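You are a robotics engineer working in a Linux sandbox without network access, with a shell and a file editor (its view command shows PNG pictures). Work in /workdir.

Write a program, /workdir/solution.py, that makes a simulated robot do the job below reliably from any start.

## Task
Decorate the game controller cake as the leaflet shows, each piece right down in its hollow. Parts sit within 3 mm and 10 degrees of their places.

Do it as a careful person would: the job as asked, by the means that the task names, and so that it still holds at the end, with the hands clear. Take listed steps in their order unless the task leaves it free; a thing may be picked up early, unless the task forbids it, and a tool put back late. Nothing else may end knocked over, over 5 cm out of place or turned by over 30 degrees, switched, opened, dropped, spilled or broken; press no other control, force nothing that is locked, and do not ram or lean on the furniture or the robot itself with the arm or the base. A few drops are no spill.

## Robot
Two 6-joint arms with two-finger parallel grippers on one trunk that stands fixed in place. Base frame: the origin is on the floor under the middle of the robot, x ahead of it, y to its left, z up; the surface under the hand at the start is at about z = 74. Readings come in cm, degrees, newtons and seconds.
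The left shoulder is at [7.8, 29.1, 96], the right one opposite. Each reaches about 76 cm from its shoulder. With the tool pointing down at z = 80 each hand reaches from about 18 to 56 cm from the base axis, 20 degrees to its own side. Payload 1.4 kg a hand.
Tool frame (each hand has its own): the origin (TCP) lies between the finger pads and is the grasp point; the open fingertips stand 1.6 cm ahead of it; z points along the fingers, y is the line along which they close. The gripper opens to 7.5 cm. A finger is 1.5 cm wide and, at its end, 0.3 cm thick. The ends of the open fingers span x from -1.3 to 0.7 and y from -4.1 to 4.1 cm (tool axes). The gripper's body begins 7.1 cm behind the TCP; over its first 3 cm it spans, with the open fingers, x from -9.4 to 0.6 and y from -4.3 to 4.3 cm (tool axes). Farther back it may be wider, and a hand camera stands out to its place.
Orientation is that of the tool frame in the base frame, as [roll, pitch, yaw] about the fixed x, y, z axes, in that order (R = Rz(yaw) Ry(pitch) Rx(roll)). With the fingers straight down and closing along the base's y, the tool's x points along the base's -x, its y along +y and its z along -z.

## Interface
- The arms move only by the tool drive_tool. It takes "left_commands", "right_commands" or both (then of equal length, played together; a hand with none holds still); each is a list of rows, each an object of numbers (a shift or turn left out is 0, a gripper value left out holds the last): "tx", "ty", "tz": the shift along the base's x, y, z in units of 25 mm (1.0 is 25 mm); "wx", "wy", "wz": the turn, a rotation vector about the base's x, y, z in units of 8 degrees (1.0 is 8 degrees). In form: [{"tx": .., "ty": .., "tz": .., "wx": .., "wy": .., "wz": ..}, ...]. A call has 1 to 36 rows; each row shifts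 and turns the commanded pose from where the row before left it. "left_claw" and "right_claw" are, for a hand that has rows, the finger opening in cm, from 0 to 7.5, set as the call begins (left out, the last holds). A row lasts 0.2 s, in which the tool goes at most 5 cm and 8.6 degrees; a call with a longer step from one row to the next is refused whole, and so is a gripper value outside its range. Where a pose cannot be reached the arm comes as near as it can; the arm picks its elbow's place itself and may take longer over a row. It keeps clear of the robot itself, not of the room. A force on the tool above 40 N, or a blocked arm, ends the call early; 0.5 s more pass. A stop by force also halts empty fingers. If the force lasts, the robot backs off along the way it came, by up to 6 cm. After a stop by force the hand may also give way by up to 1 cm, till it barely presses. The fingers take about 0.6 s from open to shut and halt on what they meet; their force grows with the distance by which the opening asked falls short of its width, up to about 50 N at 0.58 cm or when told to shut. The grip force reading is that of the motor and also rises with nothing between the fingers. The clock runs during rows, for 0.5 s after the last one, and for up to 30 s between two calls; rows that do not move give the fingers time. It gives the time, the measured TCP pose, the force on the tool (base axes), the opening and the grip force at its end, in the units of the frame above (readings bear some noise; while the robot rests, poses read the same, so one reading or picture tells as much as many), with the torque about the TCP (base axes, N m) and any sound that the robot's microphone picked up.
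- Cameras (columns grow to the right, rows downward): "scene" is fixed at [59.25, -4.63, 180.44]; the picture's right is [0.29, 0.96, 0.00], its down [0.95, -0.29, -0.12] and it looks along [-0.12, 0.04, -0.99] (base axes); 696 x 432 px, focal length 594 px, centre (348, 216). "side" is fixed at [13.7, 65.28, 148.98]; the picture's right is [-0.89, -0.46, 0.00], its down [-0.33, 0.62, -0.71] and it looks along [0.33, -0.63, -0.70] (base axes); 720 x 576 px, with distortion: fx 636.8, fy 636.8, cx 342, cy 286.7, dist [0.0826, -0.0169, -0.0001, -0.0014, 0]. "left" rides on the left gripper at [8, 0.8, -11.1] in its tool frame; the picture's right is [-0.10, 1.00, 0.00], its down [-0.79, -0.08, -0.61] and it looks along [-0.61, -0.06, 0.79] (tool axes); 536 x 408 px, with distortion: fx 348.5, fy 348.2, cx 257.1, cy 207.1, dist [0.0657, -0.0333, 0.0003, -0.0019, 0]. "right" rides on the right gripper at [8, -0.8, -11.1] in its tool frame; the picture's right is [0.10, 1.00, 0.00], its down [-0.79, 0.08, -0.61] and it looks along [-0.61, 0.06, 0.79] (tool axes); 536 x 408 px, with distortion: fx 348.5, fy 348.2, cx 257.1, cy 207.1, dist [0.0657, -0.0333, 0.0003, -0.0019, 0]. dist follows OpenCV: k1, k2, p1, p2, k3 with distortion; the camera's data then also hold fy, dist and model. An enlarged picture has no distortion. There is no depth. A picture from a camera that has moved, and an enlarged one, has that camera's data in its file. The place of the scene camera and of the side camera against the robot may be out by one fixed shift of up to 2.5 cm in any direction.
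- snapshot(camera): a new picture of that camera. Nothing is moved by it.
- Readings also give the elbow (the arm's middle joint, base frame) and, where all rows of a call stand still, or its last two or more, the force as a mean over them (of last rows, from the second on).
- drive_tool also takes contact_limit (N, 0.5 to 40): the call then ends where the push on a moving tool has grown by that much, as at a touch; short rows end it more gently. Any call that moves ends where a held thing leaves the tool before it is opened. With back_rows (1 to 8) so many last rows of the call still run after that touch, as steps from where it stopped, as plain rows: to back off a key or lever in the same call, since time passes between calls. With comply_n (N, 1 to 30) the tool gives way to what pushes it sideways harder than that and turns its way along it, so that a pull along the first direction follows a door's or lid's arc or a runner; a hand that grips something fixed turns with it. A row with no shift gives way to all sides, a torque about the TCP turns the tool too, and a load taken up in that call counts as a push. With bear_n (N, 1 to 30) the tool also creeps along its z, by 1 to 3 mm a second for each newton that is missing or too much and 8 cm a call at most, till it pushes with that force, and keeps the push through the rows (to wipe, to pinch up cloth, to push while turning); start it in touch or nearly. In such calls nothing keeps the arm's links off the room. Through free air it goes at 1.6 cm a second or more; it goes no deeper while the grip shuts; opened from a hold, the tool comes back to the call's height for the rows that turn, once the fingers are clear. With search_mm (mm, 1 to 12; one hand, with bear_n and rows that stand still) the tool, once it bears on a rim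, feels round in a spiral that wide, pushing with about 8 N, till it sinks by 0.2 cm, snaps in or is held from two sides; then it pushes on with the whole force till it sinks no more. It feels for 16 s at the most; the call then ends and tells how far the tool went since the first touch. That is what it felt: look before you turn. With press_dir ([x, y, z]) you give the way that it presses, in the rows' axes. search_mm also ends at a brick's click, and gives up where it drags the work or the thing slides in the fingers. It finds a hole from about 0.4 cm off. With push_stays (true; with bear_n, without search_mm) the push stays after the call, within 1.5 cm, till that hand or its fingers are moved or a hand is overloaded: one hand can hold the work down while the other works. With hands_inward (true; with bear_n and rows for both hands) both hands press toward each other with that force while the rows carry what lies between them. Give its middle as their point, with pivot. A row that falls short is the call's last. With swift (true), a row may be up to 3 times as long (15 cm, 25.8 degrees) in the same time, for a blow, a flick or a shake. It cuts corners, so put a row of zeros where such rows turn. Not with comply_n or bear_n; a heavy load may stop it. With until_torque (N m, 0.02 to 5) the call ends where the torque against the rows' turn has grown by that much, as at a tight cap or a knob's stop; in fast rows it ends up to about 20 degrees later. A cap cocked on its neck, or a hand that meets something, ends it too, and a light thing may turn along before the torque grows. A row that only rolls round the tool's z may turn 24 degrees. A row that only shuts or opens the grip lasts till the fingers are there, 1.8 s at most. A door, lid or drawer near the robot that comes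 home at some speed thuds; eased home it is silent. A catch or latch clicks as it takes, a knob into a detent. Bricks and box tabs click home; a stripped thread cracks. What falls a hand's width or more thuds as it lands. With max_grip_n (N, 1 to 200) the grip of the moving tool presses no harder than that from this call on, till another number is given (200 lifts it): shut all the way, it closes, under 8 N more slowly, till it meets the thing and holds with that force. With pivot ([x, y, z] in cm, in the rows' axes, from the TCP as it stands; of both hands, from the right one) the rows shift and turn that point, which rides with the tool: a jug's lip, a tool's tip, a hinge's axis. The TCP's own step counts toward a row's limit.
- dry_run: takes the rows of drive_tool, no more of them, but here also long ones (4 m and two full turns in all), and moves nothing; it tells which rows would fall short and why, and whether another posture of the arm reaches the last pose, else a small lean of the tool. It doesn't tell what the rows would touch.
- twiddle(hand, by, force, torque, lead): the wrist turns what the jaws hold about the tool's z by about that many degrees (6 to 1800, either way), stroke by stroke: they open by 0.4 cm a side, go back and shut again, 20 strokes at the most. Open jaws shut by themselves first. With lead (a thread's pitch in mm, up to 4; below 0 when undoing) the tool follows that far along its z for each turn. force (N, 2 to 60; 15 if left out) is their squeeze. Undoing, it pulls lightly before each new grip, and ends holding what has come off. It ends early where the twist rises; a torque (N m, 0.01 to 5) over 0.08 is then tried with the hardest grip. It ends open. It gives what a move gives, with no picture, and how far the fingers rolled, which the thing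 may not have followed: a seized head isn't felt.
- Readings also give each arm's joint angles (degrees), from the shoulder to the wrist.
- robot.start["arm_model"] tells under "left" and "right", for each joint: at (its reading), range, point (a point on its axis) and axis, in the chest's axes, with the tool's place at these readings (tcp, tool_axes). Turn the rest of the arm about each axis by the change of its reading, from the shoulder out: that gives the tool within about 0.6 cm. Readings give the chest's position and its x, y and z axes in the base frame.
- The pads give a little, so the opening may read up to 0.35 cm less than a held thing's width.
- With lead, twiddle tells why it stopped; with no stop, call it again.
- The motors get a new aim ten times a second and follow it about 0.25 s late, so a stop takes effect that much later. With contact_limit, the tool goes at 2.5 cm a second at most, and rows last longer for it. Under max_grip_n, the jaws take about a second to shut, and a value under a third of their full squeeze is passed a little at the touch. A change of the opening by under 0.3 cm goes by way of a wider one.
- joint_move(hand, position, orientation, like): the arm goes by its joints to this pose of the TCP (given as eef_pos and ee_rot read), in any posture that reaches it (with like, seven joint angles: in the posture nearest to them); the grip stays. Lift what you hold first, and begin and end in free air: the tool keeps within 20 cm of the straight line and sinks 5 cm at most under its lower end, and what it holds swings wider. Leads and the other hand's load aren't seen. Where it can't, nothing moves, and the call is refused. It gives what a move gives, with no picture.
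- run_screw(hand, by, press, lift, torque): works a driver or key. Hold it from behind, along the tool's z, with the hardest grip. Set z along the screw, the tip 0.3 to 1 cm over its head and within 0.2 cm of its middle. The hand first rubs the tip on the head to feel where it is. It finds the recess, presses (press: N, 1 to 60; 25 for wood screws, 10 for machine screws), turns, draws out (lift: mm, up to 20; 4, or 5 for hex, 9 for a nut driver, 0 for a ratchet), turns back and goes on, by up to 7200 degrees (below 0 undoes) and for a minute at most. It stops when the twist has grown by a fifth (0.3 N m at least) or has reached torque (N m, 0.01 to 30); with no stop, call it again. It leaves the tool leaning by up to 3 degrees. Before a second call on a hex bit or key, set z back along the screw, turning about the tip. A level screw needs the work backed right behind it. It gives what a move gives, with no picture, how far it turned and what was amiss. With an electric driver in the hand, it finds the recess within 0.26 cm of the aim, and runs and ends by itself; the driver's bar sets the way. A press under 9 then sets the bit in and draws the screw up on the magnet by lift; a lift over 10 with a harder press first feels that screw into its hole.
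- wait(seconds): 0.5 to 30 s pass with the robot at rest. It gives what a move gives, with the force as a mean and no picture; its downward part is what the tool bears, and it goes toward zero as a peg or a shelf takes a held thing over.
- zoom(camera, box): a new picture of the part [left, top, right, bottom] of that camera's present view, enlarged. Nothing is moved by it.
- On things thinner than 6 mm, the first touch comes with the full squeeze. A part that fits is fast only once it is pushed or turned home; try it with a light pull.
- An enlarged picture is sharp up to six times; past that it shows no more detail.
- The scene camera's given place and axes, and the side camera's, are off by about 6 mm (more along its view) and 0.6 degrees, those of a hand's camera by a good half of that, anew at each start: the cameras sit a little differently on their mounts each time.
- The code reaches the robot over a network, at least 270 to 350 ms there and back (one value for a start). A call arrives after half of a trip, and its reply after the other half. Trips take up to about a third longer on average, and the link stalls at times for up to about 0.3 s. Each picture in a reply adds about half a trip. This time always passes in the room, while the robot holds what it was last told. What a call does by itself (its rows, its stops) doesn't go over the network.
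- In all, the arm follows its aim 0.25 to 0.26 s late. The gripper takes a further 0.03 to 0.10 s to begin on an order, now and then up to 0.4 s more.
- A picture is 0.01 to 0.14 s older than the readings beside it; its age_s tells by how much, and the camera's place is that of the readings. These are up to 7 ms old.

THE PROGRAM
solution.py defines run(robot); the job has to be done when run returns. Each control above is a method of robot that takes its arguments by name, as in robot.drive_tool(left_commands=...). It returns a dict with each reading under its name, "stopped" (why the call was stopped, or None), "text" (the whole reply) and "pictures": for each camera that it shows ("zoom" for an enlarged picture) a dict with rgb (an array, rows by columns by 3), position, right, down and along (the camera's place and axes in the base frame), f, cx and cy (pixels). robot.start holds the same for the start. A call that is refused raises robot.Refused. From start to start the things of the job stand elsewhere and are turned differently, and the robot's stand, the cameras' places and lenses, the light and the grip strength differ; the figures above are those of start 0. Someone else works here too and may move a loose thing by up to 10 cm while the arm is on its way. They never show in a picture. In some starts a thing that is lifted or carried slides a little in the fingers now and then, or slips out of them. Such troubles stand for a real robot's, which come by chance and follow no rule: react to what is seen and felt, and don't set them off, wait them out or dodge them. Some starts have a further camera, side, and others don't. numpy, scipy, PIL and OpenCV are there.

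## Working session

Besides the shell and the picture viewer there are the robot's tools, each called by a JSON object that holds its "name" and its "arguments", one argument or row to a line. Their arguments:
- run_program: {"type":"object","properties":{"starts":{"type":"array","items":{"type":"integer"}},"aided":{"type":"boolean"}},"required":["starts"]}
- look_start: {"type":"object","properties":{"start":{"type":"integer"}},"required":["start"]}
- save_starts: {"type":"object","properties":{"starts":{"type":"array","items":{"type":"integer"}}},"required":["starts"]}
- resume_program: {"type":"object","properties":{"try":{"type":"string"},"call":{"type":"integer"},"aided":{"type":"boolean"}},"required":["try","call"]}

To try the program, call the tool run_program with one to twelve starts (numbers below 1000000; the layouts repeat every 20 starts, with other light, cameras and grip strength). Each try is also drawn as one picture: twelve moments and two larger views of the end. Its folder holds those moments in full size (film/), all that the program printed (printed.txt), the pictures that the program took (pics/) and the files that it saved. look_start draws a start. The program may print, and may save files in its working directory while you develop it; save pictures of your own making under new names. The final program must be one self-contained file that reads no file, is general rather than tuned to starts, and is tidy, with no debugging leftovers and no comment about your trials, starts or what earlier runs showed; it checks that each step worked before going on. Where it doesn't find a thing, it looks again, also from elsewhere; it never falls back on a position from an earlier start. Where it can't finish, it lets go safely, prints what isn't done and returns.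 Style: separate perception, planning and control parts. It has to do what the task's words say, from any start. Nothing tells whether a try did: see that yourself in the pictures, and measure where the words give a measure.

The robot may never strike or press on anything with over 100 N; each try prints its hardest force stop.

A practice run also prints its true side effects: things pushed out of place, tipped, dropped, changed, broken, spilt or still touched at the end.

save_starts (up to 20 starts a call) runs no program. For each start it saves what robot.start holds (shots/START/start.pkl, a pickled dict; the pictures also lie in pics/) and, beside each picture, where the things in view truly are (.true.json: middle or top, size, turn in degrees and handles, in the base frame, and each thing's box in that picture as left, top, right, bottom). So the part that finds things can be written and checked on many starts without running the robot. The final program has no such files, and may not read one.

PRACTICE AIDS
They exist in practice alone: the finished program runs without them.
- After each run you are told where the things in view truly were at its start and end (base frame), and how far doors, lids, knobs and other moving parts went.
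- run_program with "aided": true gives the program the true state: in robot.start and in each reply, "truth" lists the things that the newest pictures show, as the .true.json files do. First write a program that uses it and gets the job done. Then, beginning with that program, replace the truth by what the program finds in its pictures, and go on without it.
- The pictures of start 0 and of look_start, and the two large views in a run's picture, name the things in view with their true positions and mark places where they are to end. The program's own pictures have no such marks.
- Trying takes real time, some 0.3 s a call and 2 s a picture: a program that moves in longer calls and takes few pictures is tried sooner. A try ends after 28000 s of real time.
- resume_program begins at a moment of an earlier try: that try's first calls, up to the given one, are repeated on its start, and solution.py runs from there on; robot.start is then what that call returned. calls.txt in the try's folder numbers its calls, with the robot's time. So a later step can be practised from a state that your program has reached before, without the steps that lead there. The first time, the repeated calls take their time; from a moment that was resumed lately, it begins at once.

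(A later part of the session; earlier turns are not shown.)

```bash
cd /workdir && cat src/d_*.py src/e_*.py
```

```text
# =====================================================================================================================
# Perception, second part: where the cake is, and where the hands and their cameras truly are.
# =====================================================================================================================


def camera_pose(picture):
    left, _, right = np.linalg.svd(np.c_[picture["right"], picture["down"], picture["along"]])
    return pose(left @ right, picture["position"])


def read_pose(readings, side):
    rotation = Rotation.from_euler("xyz", readings[side + "_ee_rot"], degrees=True)
    return pose(rotation.as_matrix(), readings[side + "_eef_pos"])


class Body:
    """What is known of one arm and its camera beyond their readings.

    A posture is the six angles as read, followed by the side (-1 to 1) to which each joint's slack is taken up.
    The errors are six joint offsets, the slack of swing and roll, the sag of the three pitch joints, a shift of the
    arm's base, and a shift and turn of the tool.
    """

    SPREAD = np.r_[[2.5 * DEG] * 6, [0.1 * DEG] * 2, [0.4 * DEG] * 3, [0.3] * 3, [0.1] * 3, [0.3 * DEG] * 3]
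    USUAL = np.r_[[0] * 6, 0.17 * DEG, 0.13 * DEG, [0] * 12]

    def __init__(self, side, start):
        self.kinematics = Kinematics(start["arm_model"][side], np.array(start["chest position"]))
        self.given_mount = inverse(read_pose(start, side)) @ camera_pose(start["pictures"][side])
        self.mount, self.tint, self.errors = self.given_mount, WOOD_TINT, self.USUAL

    @staticmethod
    def offsets(angles, errors):
        levers = np.sin(np.cumsum(angles[..., 1:4], -1))
        sag = errors[8:11] * (np.cumsum(levers[..., ::-1], -1)[..., ::-1] - [1.8, 1.4, 0.5])
        return errors[:6] + np.concatenate([0 * sag[..., :1], sag, 0 * sag[..., :2]], -1)

    def slack(self, errors=None):
        errors = self.errors if errors is None else errors
        return np.r_[errors[6], 0, 0, 0, 0, errors[7]]

    def tool(self, posture, errors=None):
        """The tool's true pose at a posture, or at bare angles."""
        errors = self.errors if errors is None else errors
        angles = posture[..., :6] + self.offsets(posture[..., :6], errors)
        if posture.shape[-1] > 6:
            angles = angles - posture[..., 6:] * self.slack(errors)
        return shifted(self.kinematics.forward(angles), errors[11:14]) @ pose(turn(errors[17:]), errors[14:17])

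    def angles(self, tool):
        """The angles at which the tool truly has this pose."""
        errors = self.errors
        angles = self.kinematics.solve(shifted(tool @ inverse(pose(turn(errors[17:]), errors[14:17])), -errors[11:14]))
        return angles - self.offsets(angles - self.offsets(angles - errors[:6], errors), errors)

    def fit_mount(self, view):
        """Finds the camera's place on the gripper from the outline of the open fingers. Returns the support."""
        fingers = Thing("fingers", Shape(finger_parts(view.opening)[:4]), ("black brown white",) * 4)
        hidden = view.mask([carry(view.tool, part) for part in gripper_parts(view.opening)[4:-1]], 0.6)
        firm = firmness(0.5, 0.3 * DEG)
        starts = [shifted(view.tool, view.pose[:3, 1:3] @ way) for way in itertools.product((-0.5, 0, 0.5), repeat=2)]
        fit = max((fit_thing(fingers, start, [Sight(view, hidden)], firm, 0.4, view.tool) for start in starts),
                  key=lambda fit: fit.support)
        if fit.support > 0.5:
            self.mount = inverse(fit.place) @ view.pose
        return fit.support


def find_cake(view, level, hidden):
    """Searches a whole view for the cake, whose top is at about this level. Returns its fit and information."""
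    cell, corner = 0.4, np.array([10, -70])
    plan = corner + cell * np.stack(np.meshgrid(np.arange(200), np.arange(350)), -1)
    pixels = view.project(np.dstack([plan, np.full(plan.shape[:2], level)]))
    icing = np.float32((sampled(icing_share(view), pixels) - 0.4) * view.shows(pixels, hidden))
    matches = []
    for rotation in yaws(60):
        top = np.zeros((101, 101), np.uint8)
        fill(top, (CAKE_TOP @ rotation.T)[:, :2] / cell + 50)
        pattern = np.float32(1.5 * top - 0.5 * cv2.dilate(top, disc(4)))
        for hollow in HOLLOWS:
            fill(pattern, (hollow.rim_points() @ rotation.T)[:, :2] / cell + 50, -4)
        scores = cv2.filter2D(icing, -1, pattern, borderType=cv2.BORDER_CONSTANT)
        matches.append((scores.max(), pose(rotation, np.r_[plan.reshape(-1, 2)[scores.argmax()], level])))
    matches.sort(key=lambda match: -match[0])
    starts = [shifted(place, way * (place[:3, 3] - view.pose[:3, 3])) for _, place in matches[:4] for way in (-0.06, 0, 0.06)]
    return max((fit_cake(view, start, hidden, firmness(3, 4 * DEG), 2) for start in starts),
               key=lambda found: found[0].support ** 2 * found[0].seen)


def calibrate(bodies, sightings, cake):
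    """Adjusts the errors of the arms, and the cake's level pose, to all sightings of the cake. Returns that pose.

    A sighting is a view, the cake's pose in its camera's frame, and the information matrix of that in outer axes.
    """
    floor = np.linalg.inv(firmness(0.07, 0.12 * DEG))
    groups = []
    for body in bodies:
        own = [sighting for sighting in sightings if sighting[0].body is body]
        spreads = [np.linalg.inv(information + firmness(5, 10 * DEG)) + floor for _, _, information in own]
        groups.append((np.array([view.posture for view, _, _ in own]), np.array([seen for _, seen, _ in own]),
                       np.array([np.linalg.inv(np.linalg.cholesky(spread)) for spread in spreads])))

    def unpack(values):
        errors = Body.USUAL + values[4:].reshape(len(bodies), -1) * Body.SPREAD
        return pose(about(2, np.arctan2(cake[1, 0], cake[0, 0]) + values[3] * DEG), cake[:3, 3] + values[:3]), errors

    def residuals(values):
        place, errors = unpack(values)
        rows = [values[4:], values[:4] / 50]
        for body, own_errors, (postures, seen, whitening) in zip(bodies, errors, groups):
            if len(postures):
                places = body.tool(postures, own_errors) @ body.mount @ seen
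                misses = np.c_[places[:, :3, 3] - place[:3, 3], turn_vector(places[:, :3, :3] @ place[:3, :3].T)]
                rows.append((whitening @ misses[..., None]).ravel())
        return np.concatenate(rows)

    values = least_squares(residuals, np.zeros(4 + len(bodies) * len(Body.SPREAD)), loss="soft_l1", f_scale=2).x
    place, errors = unpack(values)
    for body, own_errors in zip(bodies, errors):
        body.errors = own_errors
    return place

# =====================================================================================================================
# Perception, third part: the table, what stands on it, and where the pieces lie.
# =====================================================================================================================

CELL, PLAN_CORNER = 0.25, np.array([5.0, -80.0])
PLAN = PLAN_CORNER + CELL * np.stack(np.meshgrid(np.arange(340), np.arange(640)), -1)  # rows along y, columns along x


def cells(points):
    """Index into a plan for points."""
    index = np.clip(np.rint((np.nan_to_num(points[..., :2]) - PLAN_CORNER) / CELL), 0, np.array(PLAN.shape[1::-1]) - 1)
    return index[..., 1].astype(int), index[..., 0].astype(int)


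def at_level(level):
    return np.dstack([PLAN, level + np.zeros(PLAN.shape[:2])])


def footprint(points, convex=True):
    canvas = np.zeros(PLAN.shape[:2], np.uint8)
    fill(canvas, ((points[hull(points[:, :2])] if convex else points)[:, :2] - PLAN_CORNER) / CELL)
    return canvas > 0


def distances_from(region):
    return cv2.distanceTransform(np.uint8(~region), cv2.DIST_L2, 5) * CELL


def grown(region, margin):
    """A region of the plan with a margin added, or taken off where that is negative."""
    return distances_from(region) <= margin if margin > 0 else distances_from(~region) > -margin


def patches(region):
    """The connected patches of a region, largest first."""
    count, labels, stats, _ = cv2.connectedComponentsWithStats(np.uint8(region))
    return (labels == label for label in 1 + np.argsort(-stats[1:count, cv2.CC_STAT_AREA]))


def clipped(points, normal, limit):
    """Points whose hull is the part of the given hull that lies short of a plane."""
    depth = points @ normal - limit
    near, far = depth <= 0, depth > 0
    part = depth[near, None] / (depth[near, None] - depth[far])
    return np.r_[points[near], (points[near, None] + part[..., None] * (points[far] - points[near, None])).reshape(-1, 3)]


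class Scene:
    """The cake, the boards, the room's bounds and the pieces, as last seen."""

    def __init__(self, cake, views):
        self.cake, self.table = cake, cake[2, 3] - CAKE_HEIGHT
        self.boards, self.holders, self.pieces = [], [], []
        self.find_boards(views)
        self.find_holders(views)
        self.find_bounds(views)

    def votes(self, views, colours, level):
        """For each view, the share of the colours at each cell of the plan; NaN where it doesn't show the cell."""
        found = []
        for view in views:
            pixels = view.project(at_level(level))
            shown = view.shows(pixels, view.covered | view.mask([carry(self.cake, CAKE_BODY)]))
            found.append(np.where(shown, sampled(view.share(colours), pixels), np.nan))
        return np.array(found)

    def fit_box(self, views, shape, colours, start):
        box, middle = Thing("box", shape, (colours,), start), start[:3, 3]
        sights = [Sight(view, self.hidden(view, middle, middle[2]), 0.15) for view in views
                  if view.shows(view.project(middle), view.covered)]
        if sights:
            box.pose = fit_thing(box, start, sights, firmness([0.5, 0.5, 0.02], np.array([0.02, 0.02, 3]) * DEG), 0.7).place
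        return box

    def find_boards(self, views):
        teal = np.nansum(self.votes(views, "teal", self.table + BOARD.size[2]) - 0.5, 0) > 0
        for patch in itertools.islice(patches(grown(grown(teal, -0.6), 0.6)), 4):
            middle, sides, angle = cv2.minAreaRect(np.float32(PLAN[patch]))
            if min(sides) > 10 and max(sides) < 25:
                rotation = about(2, (angle + 90 * (sides[0] > sides[1])) * DEG)
                self.boards.append(self.fit_box(views, BOARD, "teal", pose(rotation, np.r_[middle, self.table + BOARD.size[2] / 2])))

    def find_holders(self, views):
        white = np.nansum(self.votes(views, "white", self.table + BOARD.size[2] + HOLDER.size[2]) - 0.5, 0) > 0
        for board in self.boards:
            starts = board.pose @ pose(yaws(4)) @ HOLDER_ON_BOARD
            covers = [white[footprint(carry(start, HOLDER.points))].mean() for start in starts]
            if max(covers) > 0.45:
                self.holders.append(self.fit_box(views, HOLDER, "white", starts[np.argmax(covers)]))

    def find_bounds(self, views):
        """Finds the open table. Whatever is beyond it is taken to rise: steeply ahead, where the leaflet leans."""
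        votes = self.votes(views, "wood tan teal brown orange pink green yellow red", self.table)
        clear = grown(footprint(carry(self.cake, TRAY)), 0.7) | (np.nan_to_num(votes).max(0) > 0.6)
        for board in self.boards:
            clear |= footprint(board.parts()[0])
        clear = next(patches(grown(grown(clear, -0.7), 0.7)))
        clear = ndimage.binary_fill_holes(grown(grown(clear, 1.5), -1.5))
        known = clear | grown(grown(~clear & np.isfinite(votes).any(0), -1), 1)
        self.open = grown(clear, -0.5) & (PLAN[..., 0] < 82) & (np.abs(PLAN[..., 1]) < 75)
        clear = clear[tuple(ndimage.distance_transform_edt(~known, return_distances=False, return_indices=True))]
        clear |= (PLAN[..., 0] < 25) & (np.abs(PLAN[..., 1]) < 45)
        behind = PLAN[..., 0] - np.maximum.accumulate(np.where(clear, PLAN[..., 0], -100), 1)
        self.bounds = np.float32(self.table + np.minimum(1.5 * behind, 100))

    def fixtures(self):
        """Convex parts of what isn't to be moved."""
        return [carry(self.cake, CAKE_BODY), carry(self.cake, TRAY)] + [box.parts()[0] for box in self.boards + self.holders]

    def ground(self):
        """Heights of all but the pieces."""
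        heights, top = self.bounds.copy(), footprint(carry(self.cake, CAKE_TOP), False)
        layers = [(footprint(part), part[:, 2].max()) for part in self.fixtures()[1:] + [BEAM]]
        layers += [(grown(top, 1.2), self.table + 2.2), (grown(top, 0.4), self.cake[2, 3])]
        for region, height in layers:
            heights[region] = np.maximum(heights[region], height)
        return heights

    def floors(self):
        """Heights to which a piece can sink, where the holders and the cake count as hollow."""
        heights = self.ground()
        for holder in self.holders:
            heights[grown(footprint(holder.parts()[0]), 0.3)] = holder.parts()[0][:, 2].min()
        for hollow in HOLLOWS:
            heights[footprint(carry(self.cake, hollow.rim_points()))] = self.cake[2, 3] - hollow.depth
        return heights

    def heights(self, without=None):
        heights = self.ground()
        for part in (part for piece in self.pieces if piece is not without for part in piece.parts()):
            region = footprint(part)
            heights[region] = np.maximum(heights[region], part[:, 2].max())
        return heights

    def sunk_below(self, floor):
        """The level below which a piece on this floor may be hidden in a hollow."""
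        return floor + 0.15 if floor > self.cake[2, 3] - 0.1 else -np.inf

    def overlooked(self, view):
        """The cells of the plan on which the view would show a piece."""
        ground = self.ground()
        pixels, cake = view.project(at_level(ground)), view.mask([carry(self.cake, CAKE_BODY)], 0.5)
        return grown(view.shows(pixels, view.covered) & (view.shows(pixels, cake) | (ground > self.cake[2, 3] - 1)), -1.5)

    def hidden(self, view, point, floor, without=None, other_arm=True):
        """What covers, in a view, a thing that stands at this point on this level."""
        away = unit((point - view.pose[:3, 3]) * [1, 1, 0])
        parts = self.fixtures() + [part for piece in self.pieces if piece is not without for part in piece.parts()]
        parts = [clipped(part, away, point @ away) for part in parts if part[:, 2].max() > floor + 0.5]
        return (view.covered if other_arm else view.gripper) | view.mask([part for part in parts if len(part) > 2], 0.1)

    def sightline(self, view, pixels, lift):
        """Where the rays through pixels first come within `lift` of the ground."""
        levels = self.table + np.array([CAKE_HEIGHT, BOARD.size[2] + HOLDER.size[2], BOARD.size[2], TRAY_HEIGHT, 0])
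        ground, points = self.ground(), view.on_level(pixels, levels[-1] + lift)
        for level in levels[-2::-1]:
            higher = view.on_level(pixels, level + lift)
            points = np.where((np.abs(ground[cells(higher)] - level) < 0.05)[:, None], higher, points)
        return points

    def lookalikes(self, view, name):
        """Where a view shows what is known and may be taken for the named piece."""
        known = view.mask([part for piece in self.pieces if piece.sure and piece.name == name for part in piece.parts()], 0.2)
        if name in ("bar", "cross"):
            known |= view.mask([carry(self.cake, TRAY)], 0.2) & ~view.mask([carry(self.cake, CAKE_TOP)])
            known |= view.mask([holder.parts()[0] for holder in self.holders], 0.2)
        return known

    def blotches(self, view, name, scale):
        """Middles, areas and lengths, in pixels, of what has the named piece's colour and isn't known to be something else."""
        region = np.uint8((view.share(PIECES[name][1][0]) > 0.5) & ~view.covered & ~self.lookalikes(view, name))
        _, _, stats, middles = cv2.connectedComponentsWithStats(cv2.morphologyEx(region, cv2.MORPH_OPEN, disc(0.3 * scale)))
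        return middles[1:], stats[1:, cv2.CC_STAT_AREA], stats[1:, 2:4].max(1)

    def spot(self, view, name):
        """Places at which the view shows something like the named piece, each with a score from 0 to 1."""
        shape = PIECES[name][0]
        middles, areas, lengths = self.blotches(view, name, view.scale(view.on_level(view.size / 2, self.table)))
        if not len(middles):
            return []
        places = self.sightline(view, middles, shape.size[2] / 2 + shape.parts[0][:, 2].mean())
        scales = view.scale(places)
        scores = np.exp(-np.log(areas / scales ** 2 / shape.area()) ** 2 / 0.6)
        scores *= self.open[cells(places)] * (lengths / scales < 2 * shape.radius + 2.5)
        return [(place, score) for place, score in zip(places, scores) if score > 0.08]

    def pick_out(self, view, name, near, reach):
        """The pixel of what looks most like the named piece within `reach` of a place; None if nothing does."""
        scale = view.scale(near)
        middles, areas, _ = self.blotches(view, name, scale)
        misses = np.linalg.norm(middles - view.project(near), axis=1) / scale
        costs = np.log(areas / scale ** 2 / PIECES[name][0].area()) ** 2 + (misses / reach) ** 2 + 100 * (misses > reach)
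        return middles[np.argmin(costs)] if len(costs) and costs.min() < 4 else None

    def candidates(self, views, name):
        """Places where the views agree that the named piece may be, the likeliest first."""
        spots, found = [spot for view in views for spot in self.spot(view, name)], []
        while spots:
            places, scores = (np.array(column) for column in zip(*spots))
            near = np.linalg.norm(places[:, None, :2] - places[:, :2], axis=2) < 2.2
            group = near[np.argmax(near @ scores)]
            found.append((np.average(places[group], 0, scores[group]), scores[group].sum()))
            spots = [spot for spot, taken in zip(spots, group) if not taken]
        return found


def raising(axis):
    """The shortest turn that makes an axis point up."""
    way = np.cross(axis, EZ)
    return turn((unit(way) if way.any() else EX) * angle_between(axis, EZ))


def apart(shape, first, second):
    """The angle between orientations of a shape, where those that look the same count as one."""
    if shape.round:
        return angle_between(first[..., 2], second[..., 2])
    traces = np.einsum("...ij,sij->...s", np.swapaxes(first, -1, -2) @ second, shape.alike)
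    return np.arccos(np.clip((traces.max(-1) - 1) / 2, -1, 1))


def distinct(shape, rotations, angle):
    """Indices of those orientations that differ from all that were kept before them."""
    kept = []
    for index, rotation in enumerate(rotations):
        if not kept or apart(shape, rotations[kept], rotation).min() > angle:
            kept.append(index)
    return kept


@cache
def attitudes(shape):
    """Orientations in which a piece may lie, and those in which it may lean."""
    resting = np.concatenate([yaws(24) @ raising(rest) for rest in shape.rests])
    leaning = turn(24 * DEG * yaws(6)[:, :, 0])[:, None] @ resting
    rotations = np.r_[resting, leaning.reshape(-1, 3, 3)]
    return (resting[distinct(shape, resting, 10 * DEG)],
            rotations[[index for index in distinct(shape, rotations, 21 * DEG) if index >= len(resting)]])


def nearest_rest(shape, rotation):
    """The resting orientation nearest to this one, its number among the shape's rests, and the angle to it."""
    if shape.round:
        level = unit(rotation[2] * [1, 1, 0] + 1e-9 * EX)
        ups = np.array([[rest[0] * level + rest[2] * EZ] for rest in shape.rests])
    else:
        ups = np.array([shape.alike @ rest for rest in shape.rests])
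    rest, which = np.unravel_index(np.argmax(ups @ rotation[2]), ups.shape[:2])
    return raising(rotation @ ups[rest, which]) @ rotation, rest, angle_between(ups[rest, which], rotation[2])


class Patch:
    """The surroundings of a piece in a view, shrunk, for trying many poses of it quickly."""

    DETAIL = 14  # pixels to the cm

    def __init__(self, view, hidden, thing, place, reach):
        self.view, self.thing, self.middle, self.shrink = view, thing, view.project(place), self.DETAIL / view.scale(place)
        self.inner, self.outer = (int(self.DETAIL * (1.25 * thing.shape.radius + extra)) for extra in (0, reach))
        steps = np.arange(-self.outer, self.outer + 1) / self.shrink
        grid = self.middle + np.stack(np.meshgrid(steps, steps), -1)
        shares = {name: view.shares[name] + 0.5 * (name == "tan") * view.shares["wood"] for name in thing.colours}
        self.gains = {name: np.float32((sampled(share, grid) - 0.5) * view.shows(grid, hidden) - 0.02) for name, share in shares.items()}

    def match(self, place):
        """How well the shape, turned as at this place, covers its colours at best, and the pixel of its middle there."""
        middle, scores = self.view.project(place[:3, 3]), 0
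        canvas = np.full((2 * self.inner + 1,) * 2, -1, np.int8)
        for part, name in zip(self.thing.shape.parts[::-1], self.thing.colours[::-1]):
            pixels = (self.view.project(carry(place, part)) - middle) * self.shrink + self.inner
            fill(canvas, pixels[hull(pixels)], list(self.gains).index(name))
        for index, gain in enumerate(self.gains.values()):
            scores = scores + cv2.matchTemplate(gain, np.float32(canvas == index), cv2.TM_CCORR)
        _, score, _, corner = cv2.minMaxLoc(scores)
        return score / self.DETAIL ** 2, self.middle + (np.array(corner) + self.inner - self.outer) / self.shrink


def meeting_point(views, pixels, guess):
    """The point nearest to the rays through one pixel of each view, and to the guess where they leave it open."""
    across = [np.eye(3) - np.outer(ray, ray) for ray in map(View.rays, views, pixels)]
    pull = np.diag([1e-4, 1e-4, 0.004])
    return np.linalg.solve(sum(across) + pull, sum(a @ view.pose[:3, 3] for a, view in zip(across, views)) + pull @ guess)


class Footing:
    """Judges whether a piece could stay at a pose."""

    def __init__(self, scene):
        self.ground = scene.ground()
        self.high, self.low = cv2.dilate(self.ground, disc(0.5 / CELL)), cv2.erode(scene.floors(), disc(0.5 / CELL))

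    def oddness(self, shape, place):
        """From 0 to about 0.4: how far it floats or is sunk in, and how far it leans with nothing to lean on."""
        points = carry(place, shape.points)
        high, low = self.high[cells(points)], self.low[cells(points)]
        adrift = max((points[:, 2] - high).min(), (low - points[:, 2]).max())
        leaning = min(nearest_rest(shape, place[:3, :3])[2] / (20 * DEG), 1)
        return np.clip(0.3 * (adrift - 0.35), 0, 0.3) + leaning * (0.04 if high.max() - low.min() > 0.5 else 0.12)


def locate(scene, thing, views, near, reach):
    """Finds how a piece lies within `reach` of a place, from close views; the first of them counts as exact.

    Returns the fit, and whether it is clear that the piece lies in no other way.
    """
    shape, footing = thing.shape, Footing(scene)
    floor = footing.ground[cells(near)]
    sights = [Sight(view, scene.hidden(view, near, floor, thing), 0.001 if view is views[0] else 0.12, 0, scene.sunk_below(floor))
              for view in views]
    around = [Patch(sight.view, sight.hidden | scene.lookalikes(sight.view, thing.name), thing, near, reach) for sight in sights]

    def guess(rotation):
        scores, pixels = zip(*(patch.match(pose(rotation, near)) for patch in around))
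        place = pose(rotation, meeting_point(views, pixels, np.r_[near[:2], floor + shape.drop(rotation)]))
        shown = np.array([slid(view, place, pixel - view.project(place[:3, 3]))[:3, 3] for view, pixel in zip(views, pixels)])
        score = sum(scores) / len(views) - np.sum((shown - place[:3, 3]) ** 2) - 2 * footing.oddness(shape, place)
        return score, pose(rotation, shown[0]), shown - shown[0]

    def merit(fit):
        return fit.support - footing.oddness(shape, fit.place) - 0.2 * np.sum(fit.drifts ** 2) / len(views)

    fits = []
    for rotations in attitudes(shape):
        _, places, drifts = map(np.array, zip(*sorted(map(guess, rotations), key=lambda guessed: -guessed[0])[:30]))
        fits += [fit_thing(thing, places[index], sights, firmness(1, 12 * DEG), drifts=drifts[index])
                 for index in distinct(shape, places[:, :3, :3], 28 * DEG)[:4]]
    best = max(fits, key=merit)
    gaps = apart(shape, np.array([fit.place[:3, :3] for fit in fits]), best.place[:3, :3])
    clear = all(merit(fit) < merit(best) - 0.04 for fit, gap in zip(fits, gaps) if 25 * DEG < gap < 155 * DEG)
    if shape is BUTTON:
        evidence = sum(dome_evidence(sight, shifted(best.place, drift)) for sight, drift in zip(sights, best.drifts))
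        best, clear = best if evidence > 0 else replace(best, place=best.place @ pose(OVER)), clear and abs(evidence) > 0.4
    return lay_down(thing, best, sights, footing.ground), clear


def dome_evidence(sight, place):
    """From -1 to 1: whether a button's dome is at the end where this pose has it. Only its flat end has a crisp edge."""
    view, (radius, _, end) = sight.view, BUTTON.points[0]
    toward = unit(carry(inverse(place), [view.pose[:3, 3]])[0])
    bearings = np.arctan2(toward[1], toward[0]) + np.linspace(-1.4, 1.4, 42)
    rim = view.project(carry(place, about(2, bearings) @ [radius, 0, -end * np.sign(toward[2])]))
    across = unit(np.gradient(rim, axis=0)[:, ::-1] * [1, -1]) * view.scale(place[:3, 3])
    grid = (rim[:, None] + np.linspace(-0.4, 0.4, 41)[:, None] * across[:, None]).reshape(6, 7, 41, 2)
    shown = view.shows(grid[:, :, 15:26], sight.hidden).all((1, 2))
    if abs(toward[2]) < 0.35 or shown.sum() < 3 or view.scale(place[:3, 3]) < 25:
        return 0.0
    light = np.array([np.log(sampled(view.image.mean(-1) + 6, stretch)).mean(0) for stretch in grid[shown]])
    fine, coarse = (ndimage.gaussian_filter1d(light, sigma, 1, order=1) for sigma in (1, 2.5))
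    crispness = np.median(np.abs(fine - coarse)[:, 15:26].max(1))
    return np.sign(toward[2]) * np.clip(np.log(0.011 / crispness), -1, 1)


def lay_down(thing, fit, sights, ground):
    """The fit set level on the ground under it, if the sights bear that out; else the fit as it is."""
    rotation, _, tilt = nearest_rest(thing.shape, fit.place[:3, :3])
    place = pose(rotation, fit.place[:3, 3])
    floors = np.unique(ground[footprint(carry(place, thing.shape.points))])
    gaps = place[2, 3] - thing.shape.drop(rotation) - floors
    if tilt > 12 * DEG or not len(gaps):
        return fit
    gap = gaps[np.argmin(np.abs(gaps))]
    firm = firmness([1, 1, 0.07 if abs(gap) < 0.45 else 1], np.array([0.2, 0.2, 10]) * DEG)
    level = fit_thing(thing, place, sights, firm, 0.25, shifted(place, -gap * EZ), fit.drifts)
    return level if level.support > fit.support - 0.1 else fit


def refit(thing, start, sights, firm, reach, turn_axis):
    """Fits a thing that is expected at a pose, but may have shifted by up to `reach` and turned a little about an axis."""
    fit = fit_thing(thing, start, sights, firm)
    if min(fit.supports) > 0.7:
        return fit
    around, fits = [Patch(sight.view, sight.hidden, thing, start[:3, 3], reach) for sight in sights], [fit]
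    for angle in (0, -15, 15):
        place = nudged(start, np.r_[0, 0, 0, angle * DEG * turn_axis])
        pixels = [patch.match(place)[1] for patch in around]
        place[:3, 3] = meeting_point([sight.view for sight in sights], pixels, start[:3, 3])
        fits.append(fit_thing(thing, place, sights, firm))
    best = max(fits, key=lambda fit: fit.support)
    return best if best.support > fit.support + 0.04 else fit


def fit_rims(view, scene, guess, hidden, reach):
    """Fits the cake, which is expected at about this pose, by what the pieces leave visible of its rims."""
    parts = [carry(guess @ inverse(scene.cake), part) for piece in scene.pieces if piece.sure for part in piece.parts()]
    parts = [clipped(part, -EZ, -guess[2, 3]) for part in parts if part[:, 2].max() > guess[2, 3]]
    return fit_cake(view, guess, view.mask(parts, 0.2) | hidden | view.covered, firmness(0.4, 0.5 * DEG), reach)[0]


def lies_at(shape, place, seat, tolerance):
    return np.linalg.norm(place[:3, 3] - seat[:3, 3]) < tolerance and apart(shape, place[:3, :3], seat[:3, :3]) < 8 * DEG


def is_seated(scene, piece, views):
    """Whether views of the cake, each with whether it is set right by the rims, show a piece at its pose in a hollow."""
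    level, middle = scene.cake[2, 3], piece.pose[:3, 3]
    sights = [Sight(view, scene.hidden(view, middle, level, piece), 0.01 if exact else 0.2, 0.2, scene.sunk_below(level))
              for view, exact in views]
    fit = fit_thing(piece, piece.pose, sights, firmness(0.3, 4 * DEG), 0.3)
    return fit.support > 0.5 and lies_at(piece.shape, fit.place, piece.pose, 0.27)
```

```bash
cd /workdir && cat src/g_*.py
```

```text
# =====================================================================================================================
# Planning: where an arm can stand, how it gets there, from where it looks, and how it holds a piece.
# =====================================================================================================================

OPEN = 7.5
PICK_GAP, RELEASE_GAP = 0.65, 0.3  # between each open finger and the piece
TRAVEL_GAP = 1.5
REGRASP_COST = 6.0


def balls(body, angles):
    """Middles and radii of balls that hold the arm; those of the links come first."""
    joints = body.kinematics.joints(angles)
    links = [joints[..., :3, :] + part * np.diff(joints, axis=-2) for part in (1 / 3, 2 / 3, 1)]
    middles = np.concatenate(links + [carry(body.tool(angles), HAND_BALLS[:, :3])], -2)
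    return middles, np.r_[[LINK_RADIUS] * 9, HAND_BALLS[:, 3]]


def gap_between(first, second):
    distances = np.linalg.norm(first[0][..., None, :] - second[0], axis=-1)
    return (distances - first[1][:, None] - second[1]).min((-2, -1))


def between(start, goal, step):
    """Joint angles on the straight way to the goal, at most this angle apart; the start is left out."""
    return np.linspace(start, goal, int(np.abs(goal - start).max() / step) + 2)[1:]


def raised(angles, height):
    """Angles at which the tool is about so much higher and turned alike."""
    return angles + height / 42 * np.array([0, -1, 0, 1, 0, 0])


def over(limit, value):
    return np.maximum(value - limit, 0)


def looking_down(elevation, unlike=(), angle=50, axis=EZ):
    """Cost of a view: it should be near, so many degrees over the plane across an axis, and at an angle to some others."""
    def cost(rays, distances):
        alike = sum((over(angle_between(rays, ray) / DEG, angle) / 15) ** 2 for ray in unlike)
        return ((np.arcsin(np.abs(0.9999 * rays @ axis)) / DEG - elevation) / 10) ** 2 + distances / 6 + alike
    return cost


def looking_along(direction, distance):
    """Cost of a view that should have this direction and distance."""
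    def cost(rays, distances):
        return (angle_between(rays, direction) / (12 * DEG)) ** 2 + ((distances - distance) / 6) ** 2
    return cost


@dataclass
class Grasps:
    """Ways to hold a piece."""

    tools: np.ndarray  # poses of the tool in the piece's frame
    widths: np.ndarray
    bulks: np.ndarray  # in the tool's frame, the direction toward any part of the piece that is wider than that
    costs: np.ndarray

    def __getitem__(self, index):
        return Grasps(self.tools[index], self.widths[index], self.bulks[index], self.costs[index])


def on_pad(points, margin):
    near, far = finger_section(points[..., 2])[:2]
    return (points[..., 2] < FINGER[0, 0] - margin) & (points[..., 0] < near - margin) & (points[..., 0] > far + margin)


@cache
def grasps_of(shape):
    """All grasps in which the pads cover enough of a pinch and meet nothing else of the piece."""
    found = []
    for pinch in shape.pinches:
        face = lattice(*(np.unique(np.linspace(-half, half, 21)) for half in (pinch.half[0], 0, pinch.half[1])))
        bites = lattice(np.unique(pinch.half[0] * np.array([-0.7, 0, 0.7])), [0], pinch.half[1] * np.array([-1, -0.7, -0.35, 0, 0.35, 0.7, 1]))
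        inner = [carry(inverse(pinch.frame), (part[:, None] * t + part * (1 - t)).reshape(-1, 3))
                 for part in shape.parts for t in (0.5, 0.8)]
        wider = np.unique(np.round([p * [1, 0, 1] for p in np.vstack(inner) if abs(p[1]) > pinch.width / 2 + 0.05], 1), axis=0)
        twofold, bulk = not shape.round and not pinch.frame[:3, 3].any(), unit(wider.reshape(-1, 3).sum(0))
        for rotation in about(1, np.arange(0, 180 if twofold else 360, 7.5) * DEG):
            tools = pose(rotation, bites - 1.15 * rotation[:, 2])
            covered = on_pad(carry(inverse(tools), face), 0.05)
            spans = [np.linalg.norm(np.ptp(face[row], axis=0)) * (0.7 if pinch.half[0] else 1) if row.any() else 0
                     for row in covered]
            free = ~on_pad(carry(inverse(tools), wider.reshape(-1, 3)), -0.25).any(1)
            found += [(pinch.frame @ tool, pinch.width, bulk @ rotation, pinch.cost + 5 * over(span, 0.85) + 0.4 * abs(bite[0]))
                      for tool, span, bite, clear in zip(tools, spans, bites, free) if clear and span > 0.38]
    return Grasps(*map(np.array, zip(*found)))


def levelled(shape, place):
    """The same place; a round shape is turned about its axis till its y is level."""
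    if not shape.round or abs(place[2, 2]) > 0.999:
        return place
    return place @ pose(about(2, np.arctan2(place[2, 1], place[2, 0])))


def gripped(shape, relative):
    """The pose in the tool's frame that a piece takes when the flat pads close on it at this pose."""
    closing = relative[1, :3] * [1, 1, 0]
    axis = unit(closing if shape.round else closing * (np.abs(closing) == np.abs(closing).max()))
    way = np.cross(relative[:3, :3] @ axis, EY)
    return pose(turn(unit(way) * np.arcsin(np.linalg.norm(way))) @ relative[:3, :3], relative[:3, 3] * [1, 0, 1])


@dataclass
class Stances:
    """For each grasp, the best joint angles at which it holds a piece at some place, that place, and their cost."""

    costs: np.ndarray
    angles: np.ndarray
    places: np.ndarray


class Planner:
    """Plans among what a scene holds, leaving out the piece that is being handled."""

    MARGINS = (0, 0.25, 0.5, 0.75, 1.25, 2, 3)

    def __init__(self, scene, piece=None):
        self.scene, self.piece = scene, piece
        heights = scene.heights(piece)
        self.layers = [cv2.dilate(heights, disc(margin / CELL)) for margin in self.MARGINS]
        self.walls = distances_from(heights > scene.table + 30)

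    def clearance(self, points):
        """How far points are from the things under and beside them, up to the widest margin."""
        index, height = np.ravel_multi_index(cells(points), PLAN.shape[:2]), np.float32(points[..., 2])
        gap = np.minimum(height - self.layers[0].take(index), self.MARGINS[-1])
        for layer, margin in zip(self.layers[1:], self.MARGINS):
            gap = np.minimum(gap, np.maximum(height - layer.take(index), margin + CELL / 2))
        return gap

    def gaps(self, body, angles, openings):
        """Clearance of the fingertips, and of the rest of the arm, which needs more the farther back it is."""
        gaps = self.clearance(carry(body.tool(angles), gripper_points(openings)))
        gaps = gaps - 0.04 * over(2, np.linalg.norm(gripper_points(0), axis=-1))
        links = self.walls[cells(body.kinematics.joints(angles))].min(-1) - LINK_RADIUS
        return gaps[..., :TIP_POINTS].min(-1), np.minimum(gaps[..., TIP_POINTS:].min(-1), links)

    def headroom(self, arm, path):
        """Clearance of the arm and its load along a path, as if the whole table were as high as the cake."""
        tools = arm.body.tool(path)
        points = carry(tools, np.r_[gripper_points(arm.opening), arm.load_points()])
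        return np.min([*self.gaps(arm.body, path, arm.opening), points[..., 2].min(-1) - self.scene.cake[2, 3],
                       self.clearance(points[:, len(GRIPPER_SURFACE[0]) - 1:]).min(-1)], 0)

    def ascent(self, arm, angles):
        """Joint angles on the way straight up from these, till the arm is free to travel."""
        path = arm.body.angles(shifted(arm.body.tool(angles), np.arange(0, 14, 0.5)[:, None] * EZ))
        path = path[:max(1, np.argmin(np.r_[arm.body.kinematics.room(path).min(-1) > -6 * DEG, False]))]
        return path[:1 + np.argmax(np.r_[self.headroom(arm, path)[:-1] > TRAVEL_GAP + 0.2, True])]

    def is_clear(self, arm, path):
        gap, room = self.headroom(arm, path), arm.body.kinematics.room(path).min(-1)
        from_other = gap_between(balls(arm.body, path), balls(arm.other.body, arm.other.angles))
        return (gap.min() >= min(TRAVEL_GAP, gap[0] - 0.1, gap[-1] - 0.1) and room.min() >= min(0, room[0], room[-1]) - 1e-6
                and from_other.min() >= min(1.0, from_other[0] - 0.1))

    def route(self, arm, goal):
        """Corners of a clear way to the goal, as low as can be; None if there is none."""
        start = arm.angles
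        ways = [[goal]] + [[raised(start, up), raised(goal, down), goal] for up, down in
                           sorted(itertools.product((0, 3, 6, 10, 15), repeat=2), key=sum)[1:]]
        ways += [[raised(start, up), arm.home, raised(goal, down), goal] for up, down in itertools.product((0, 5, 12), repeat=2)]
        for corners in ways:
            path = np.vstack([start] + [between(a, b, 1.2 * DEG) for a, b in zip([start] + corners, corners)])
            if self.is_clear(arm, path):
                return corners
        return None

    def viewpoints(self, arm, target, radius, cost, others):
        """Joint angles from which the arm's camera sees a target of this radius, the best first.

        The cost is a function of the directions of view and of the distances. `others` are the other arm's angles.
        """
        body, toward = arm.body, target - arm.body.kinematics.base
        headings = np.arctan2(toward[1], toward[0]) + np.arange(-105, 106, 15) * DEG
        rotations = about(2, headings)[:, None] @ about(1, np.arange(15, -50, -7.5) * DEG) @ Kinematics.DOWN
        looks = unit([(0, -0.33, 1), (0.35, -0.36, 1), (-0.35, -0.36, 1), (0, -0.05, 1)][:3 + (arm.opening > 7)])
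        rotations, looks, distances = map(np.array, zip(*itertools.product(rotations.reshape(-1, 3, 3), looks, (19, 23, 28, 34, 42, 50))))
        rays = (rotations @ body.mount[:3, :3] @ looks[..., None])[..., 0]
        angles = body.angles(pose(rotations, target - distances[:, None] * rays - rotations @ body.mount[:3, 3]))
        room = body.kinematics.room(angles).min(-1)
        costs = cost(rays, distances) + np.abs(looks[:, 0]) + 0.5 * np.abs(angles - arm.angles).max(-1) + np.exp(-room / (8 * DEG))
        order = np.argsort(np.where(room > 4 * DEG, costs, np.inf))[:min(900, np.sum(room > 4 * DEG))]
        angles, rays, costs = angles[order], rays[order], costs[order]
        line = target - rays[:, None] * (radius + np.arange(0.5, 19, 0.7))[:, None]
        middles, radii = balls(arm.other.body, others)
        costs += 8 * over(np.minimum(self.clearance(line).min(1), gap_between((line, np.zeros(27)), (middles[:-4], radii[:-4]))), 1.0)
        costs += 2 * over(gap_between((line, np.zeros(27)), (middles[-3:], radii[-3:])), 0)
        free = (self.headroom(arm, angles) > TRAVEL_GAP + 0.5) & (gap_between(balls(body, angles), (middles, radii)) > 3)
        return angles[free][np.argsort(costs[free])]


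class Handling(Planner):
    """Plans how one piece gets into one hollow, by way of the table where it needs a new grasp or the other hand."""

    def __init__(self, scene, arms, piece, hollow, tried):
        super().__init__(scene, piece)
        self.arms, self.hollow, self.shape, self.grasps = arms, hollow, piece.shape, grasps_of(piece.shape)
        self.tried = tried  # arms and their angles, which count as less good for another time

    def stances(self, arm, places, grasps, gap, exact=False):
        """The best stances for holding a piece at any of the places with the fingers this much apart from it.

        An exact stance is one for fine work, with a well bent elbow and the camera high enough to see.
        """
        body, kinematics = arm.body, arm.body.kinematics
        places = (np.reshape(places, (-1, 1, 4, 4)) @ pose(self.shape.alike)).reshape(-1, 4, 4)
        slants, downs = (places[:, 2, :3] @ grasps.tools[:, :3, axis].T for axis in (1, 2))
        which, grasp = np.nonzero((np.abs(slants) < np.sin(22 * DEG)) & (downs < -np.cos((48 if exact else 55) * DEG)))
        tools, openings = places[which] @ grasps.tools[grasp], np.minimum(grasps.widths[grasp] + 2 * gap, OPEN)
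        keep = self.clearance(carry(tools, gripper_points(openings, 4))).min(-1, initial=1) > 0.12
        keep &= np.sum(tools[:, 2, :3] * grasps.bulks[grasp], 1) < 0.4
        which, grasp, tools, openings = which[keep], grasp[keep], tools[keep], openings[keep]
        angles, above = body.angles(tools), body.angles(shifted(tools, 4 * EZ))
        room = np.minimum(kinematics.room(angles), kinematics.room(above)).min(-1, initial=1)
        keep = room > 3 * DEG
        which, grasp, angles, room, openings = which[keep], grasp[keep], angles[keep], room[keep], openings[keep]
        tips, rest = self.gaps(body, angles, openings)
        bend, lean = angles[:, 2] - kinematics.crank, np.arccos(-downs[which, grasp])
        costs = (4 * np.exp(-tips / 0.25) + 4 * np.exp(-rest / 0.4) + 2 * np.exp(-room / (8 * DEG))
                 + (slants[which, grasp] / 0.2) ** 2 + (1 + 2 * exact) * (over(bend, 50 * DEG) / (25 * DEG)) ** 2
                 + exact * (over(25 * DEG, lean) / (16 * DEG)) ** 2 + 0.3 * lean + 0.15 * np.abs(angles[:, 4:]).sum(1))
        costs += sum(2.5 * (np.abs(angles - used).max(1) < 10 * DEG) for user, used in self.tried if user is arm)
        hand = (carry(body.tool(angles), HAND_BALLS[:, :3]), HAND_BALLS[:, 3])
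        costs[(tips < 0.12) | (rest < 0.2) | (gap_between(hand, balls(arm.other.body, arm.other.home)) < 2)] = np.inf
        count = len(grasps.costs)
        best = Stances(np.full(count, np.inf), np.zeros((count, 6)), np.zeros((count, 4, 4)))
        order = np.argsort(-costs)
        best.costs[grasp[order]], best.angles[grasp[order]] = costs[order], angles[order]
        best.places[grasp[order]] = places[which[order]]
        return best

    def insertions(self, arm, grasps):
        return self.stances(arm, shifted(self.scene.cake @ self.hollow.seat(), 0.25 * EZ), grasps, RELEASE_GAP, True)

    def free_spots(self):
        """Points on the table or a board, clear of everything, within easy reach of one arm or of both."""
        heights, scene = self.layers[0], self.scene
        flat = (cv2.dilate(heights, disc(1)) - heights < 0.1) & (heights < scene.table + 1.1) & scene.open
        space = distances_from(~flat | footprint(carry(scene.cake, TRAY)))
        merit = 2 * np.minimum(space, 6) + np.minimum(distances_from(heights > scene.table + 3), 13)
        merit, spots = np.where(space > self.shape.radius + 1.2, merit, -np.inf), []
        reaches = [np.abs(np.linalg.norm(PLAN - arm.body.kinematics.base[:2], axis=-1) - 34) for arm in self.arms]
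        for reach in 2 * (reaches + [np.max(reaches, 0)]):
            index = np.unravel_index(np.argmax(merit - 0.7 * reach), merit.shape)
            if np.isfinite(merit[index]):
                spots.append(np.r_[PLAN[index], heights[index]])
                merit = np.where(np.linalg.norm(PLAN - PLAN[index], axis=-1) < 7, -np.inf, merit)
        return spots

    def layovers(self):
        """Poses in which the piece can be left, each followed by leaning poses that fall into it, and their costs."""
        shape, spots, found = self.shape, self.free_spots(), []
        for number, rest in enumerate(shape.rests[:2]):
            rotations = yaws(12) @ raising(rest)
            wobbly = shape is STICK and number == 0
            for spot, rotation in itertools.product(spots, rotations[distinct(shape, rotations, 10 * DEG)]):
                axes = [axis for axis in rotation.T[:2] if abs(axis[2]) < 0.1 and not wobbly]
                leaning = np.array([rotation] + [turn(way * 13 * DEG * axis) @ rotation for axis in axes for way in (-1, 1)])
                found.append((pose(leaning, spot + shape.drop(leaning)[:, None] * EZ), REGRASP_COST * (1 + wobbly)))
        return found

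    def puts(self, arm, places, grasps):
        """Stances for leaving the piece at a layover: level if that is as easy, else leaning."""
        level, leaning = (self.stances(arm, some, grasps, PICK_GAP) for some in (places[:1], places[1:]))
        better = leaning.costs + 1 < level.costs
        return level.costs, Stances(np.where(better, leaning.costs + 1, level.costs),
                                    np.where(better[:, None], leaning.angles, level.angles),
                                    np.where(better[:, None, None], leaning.places, level.places))

    @cached_property
    def direct(self):
        """For each arm and grasp, what it costs to put the piece straight into the hollow."""
        return np.array([self.insertions(arm, self.grasps).costs for arm in self.arms])

    @cached_property
    def prospects(self):
        """The layovers with what it costs from each till the piece is in, and that cost for each arm and grasp."""
        layovers, onward = self.layovers(), self.direct
        if not layovers:
            return [], onward
        both = [[self.puts(arm, places, self.grasps) for arm in self.arms] for places, _ in layovers]
        picks, puts = np.moveaxis([[(pick, put.costs) for pick, put in row] for row in both], 2, 0)
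        for _ in range(3):
            values = np.array([cost for _, cost in layovers]) + (picks + self.grasps.costs + onward).min((1, 2))
            onward = np.minimum(self.direct, (puts + values[:, None, None]).min(0))
        return [(places, value) for (places, _), value in zip(layovers, values) if np.isfinite(value)], onward

    def choose_grasp(self):
        """The arm, its angles and the grasp that leads to the hollow most easily; None if none does."""
        place = levelled(self.shape, self.piece.pose)
        askew = [nudged(place, np.r_[0, 0, 0, tilt * way + 5 * DEG * EZ * (index % 2)])
                 for tilt in (7 * DEG, 14 * DEG) for index, way in enumerate(yaws(10)[:, :, 0])]
        for places in (place, askew):
            picks = [self.stances(arm, places, self.grasps, PICK_GAP) for arm in self.arms]
            start = np.array([pick.costs for pick in picks]) + self.grasps.costs
            if start.min() < 8:
                break
        totals = start + self.direct
        if totals.min() > start.min() + 2 * REGRASP_COST:
            totals = start + self.prospects[1]
        number, grasp = np.unravel_index(np.argmin(totals), totals.shape)
        if np.isfinite(totals.min()):
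            return self.arms[number], picks[number].angles[grasp], self.grasps[[grasp]]
        return None

    def choose_destination(self, arm, may_insert):
        """Where the arm should take what it holds: its angles, the piece's pose, and whether that is the hollow."""
        held = replace(arm.grasp, tools=inverse(arm.hold)[None])
        best = insertion = self.insertions(arm, held)
        cost = best.costs[0] if may_insert else np.inf
        if cost > 2 * REGRASP_COST:
            for places, value in self.prospects[0]:
                _, put = self.puts(arm, places, held)
                if put.costs[0] + value < cost:
                    best, cost = put, put.costs[0] + value
        return (best.angles[0], best.places[0], best is insertion) if np.isfinite(cost) else (*self.refuge(arm), False)

    def refuge(self, arm):
        """The arm's angles and the piece's pose for leaving it anyhow on a free spot, as low as the fingers allow."""
        options = []
        for spot in self.free_spots():
            toward = spot - arm.kinematics.base
            rotation = about(2, np.arctan2(toward[1], toward[0])) @ about(1, -10 * DEG) @ Kinematics.DOWN
            lowest = (np.r_[arm.load_points(), gripper_points(0, 4) + 0.3 * EZ] @ rotation[2]).min()
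            tool = pose(rotation, spot - lowest * EZ)
            angles = arm.body.angles(tool)
            if arm.kinematics.room(angles).min() > 0:
                options.append((min(self.gaps(arm.body, angles, OPEN)[1], 1) - 0.01 * np.linalg.norm(toward), angles, tool @ arm.hold))
        if not options:
            raise Setback(f"there is nowhere to put the {self.piece.name}")
        return max(options, key=lambda option: option[0])[1:]
```

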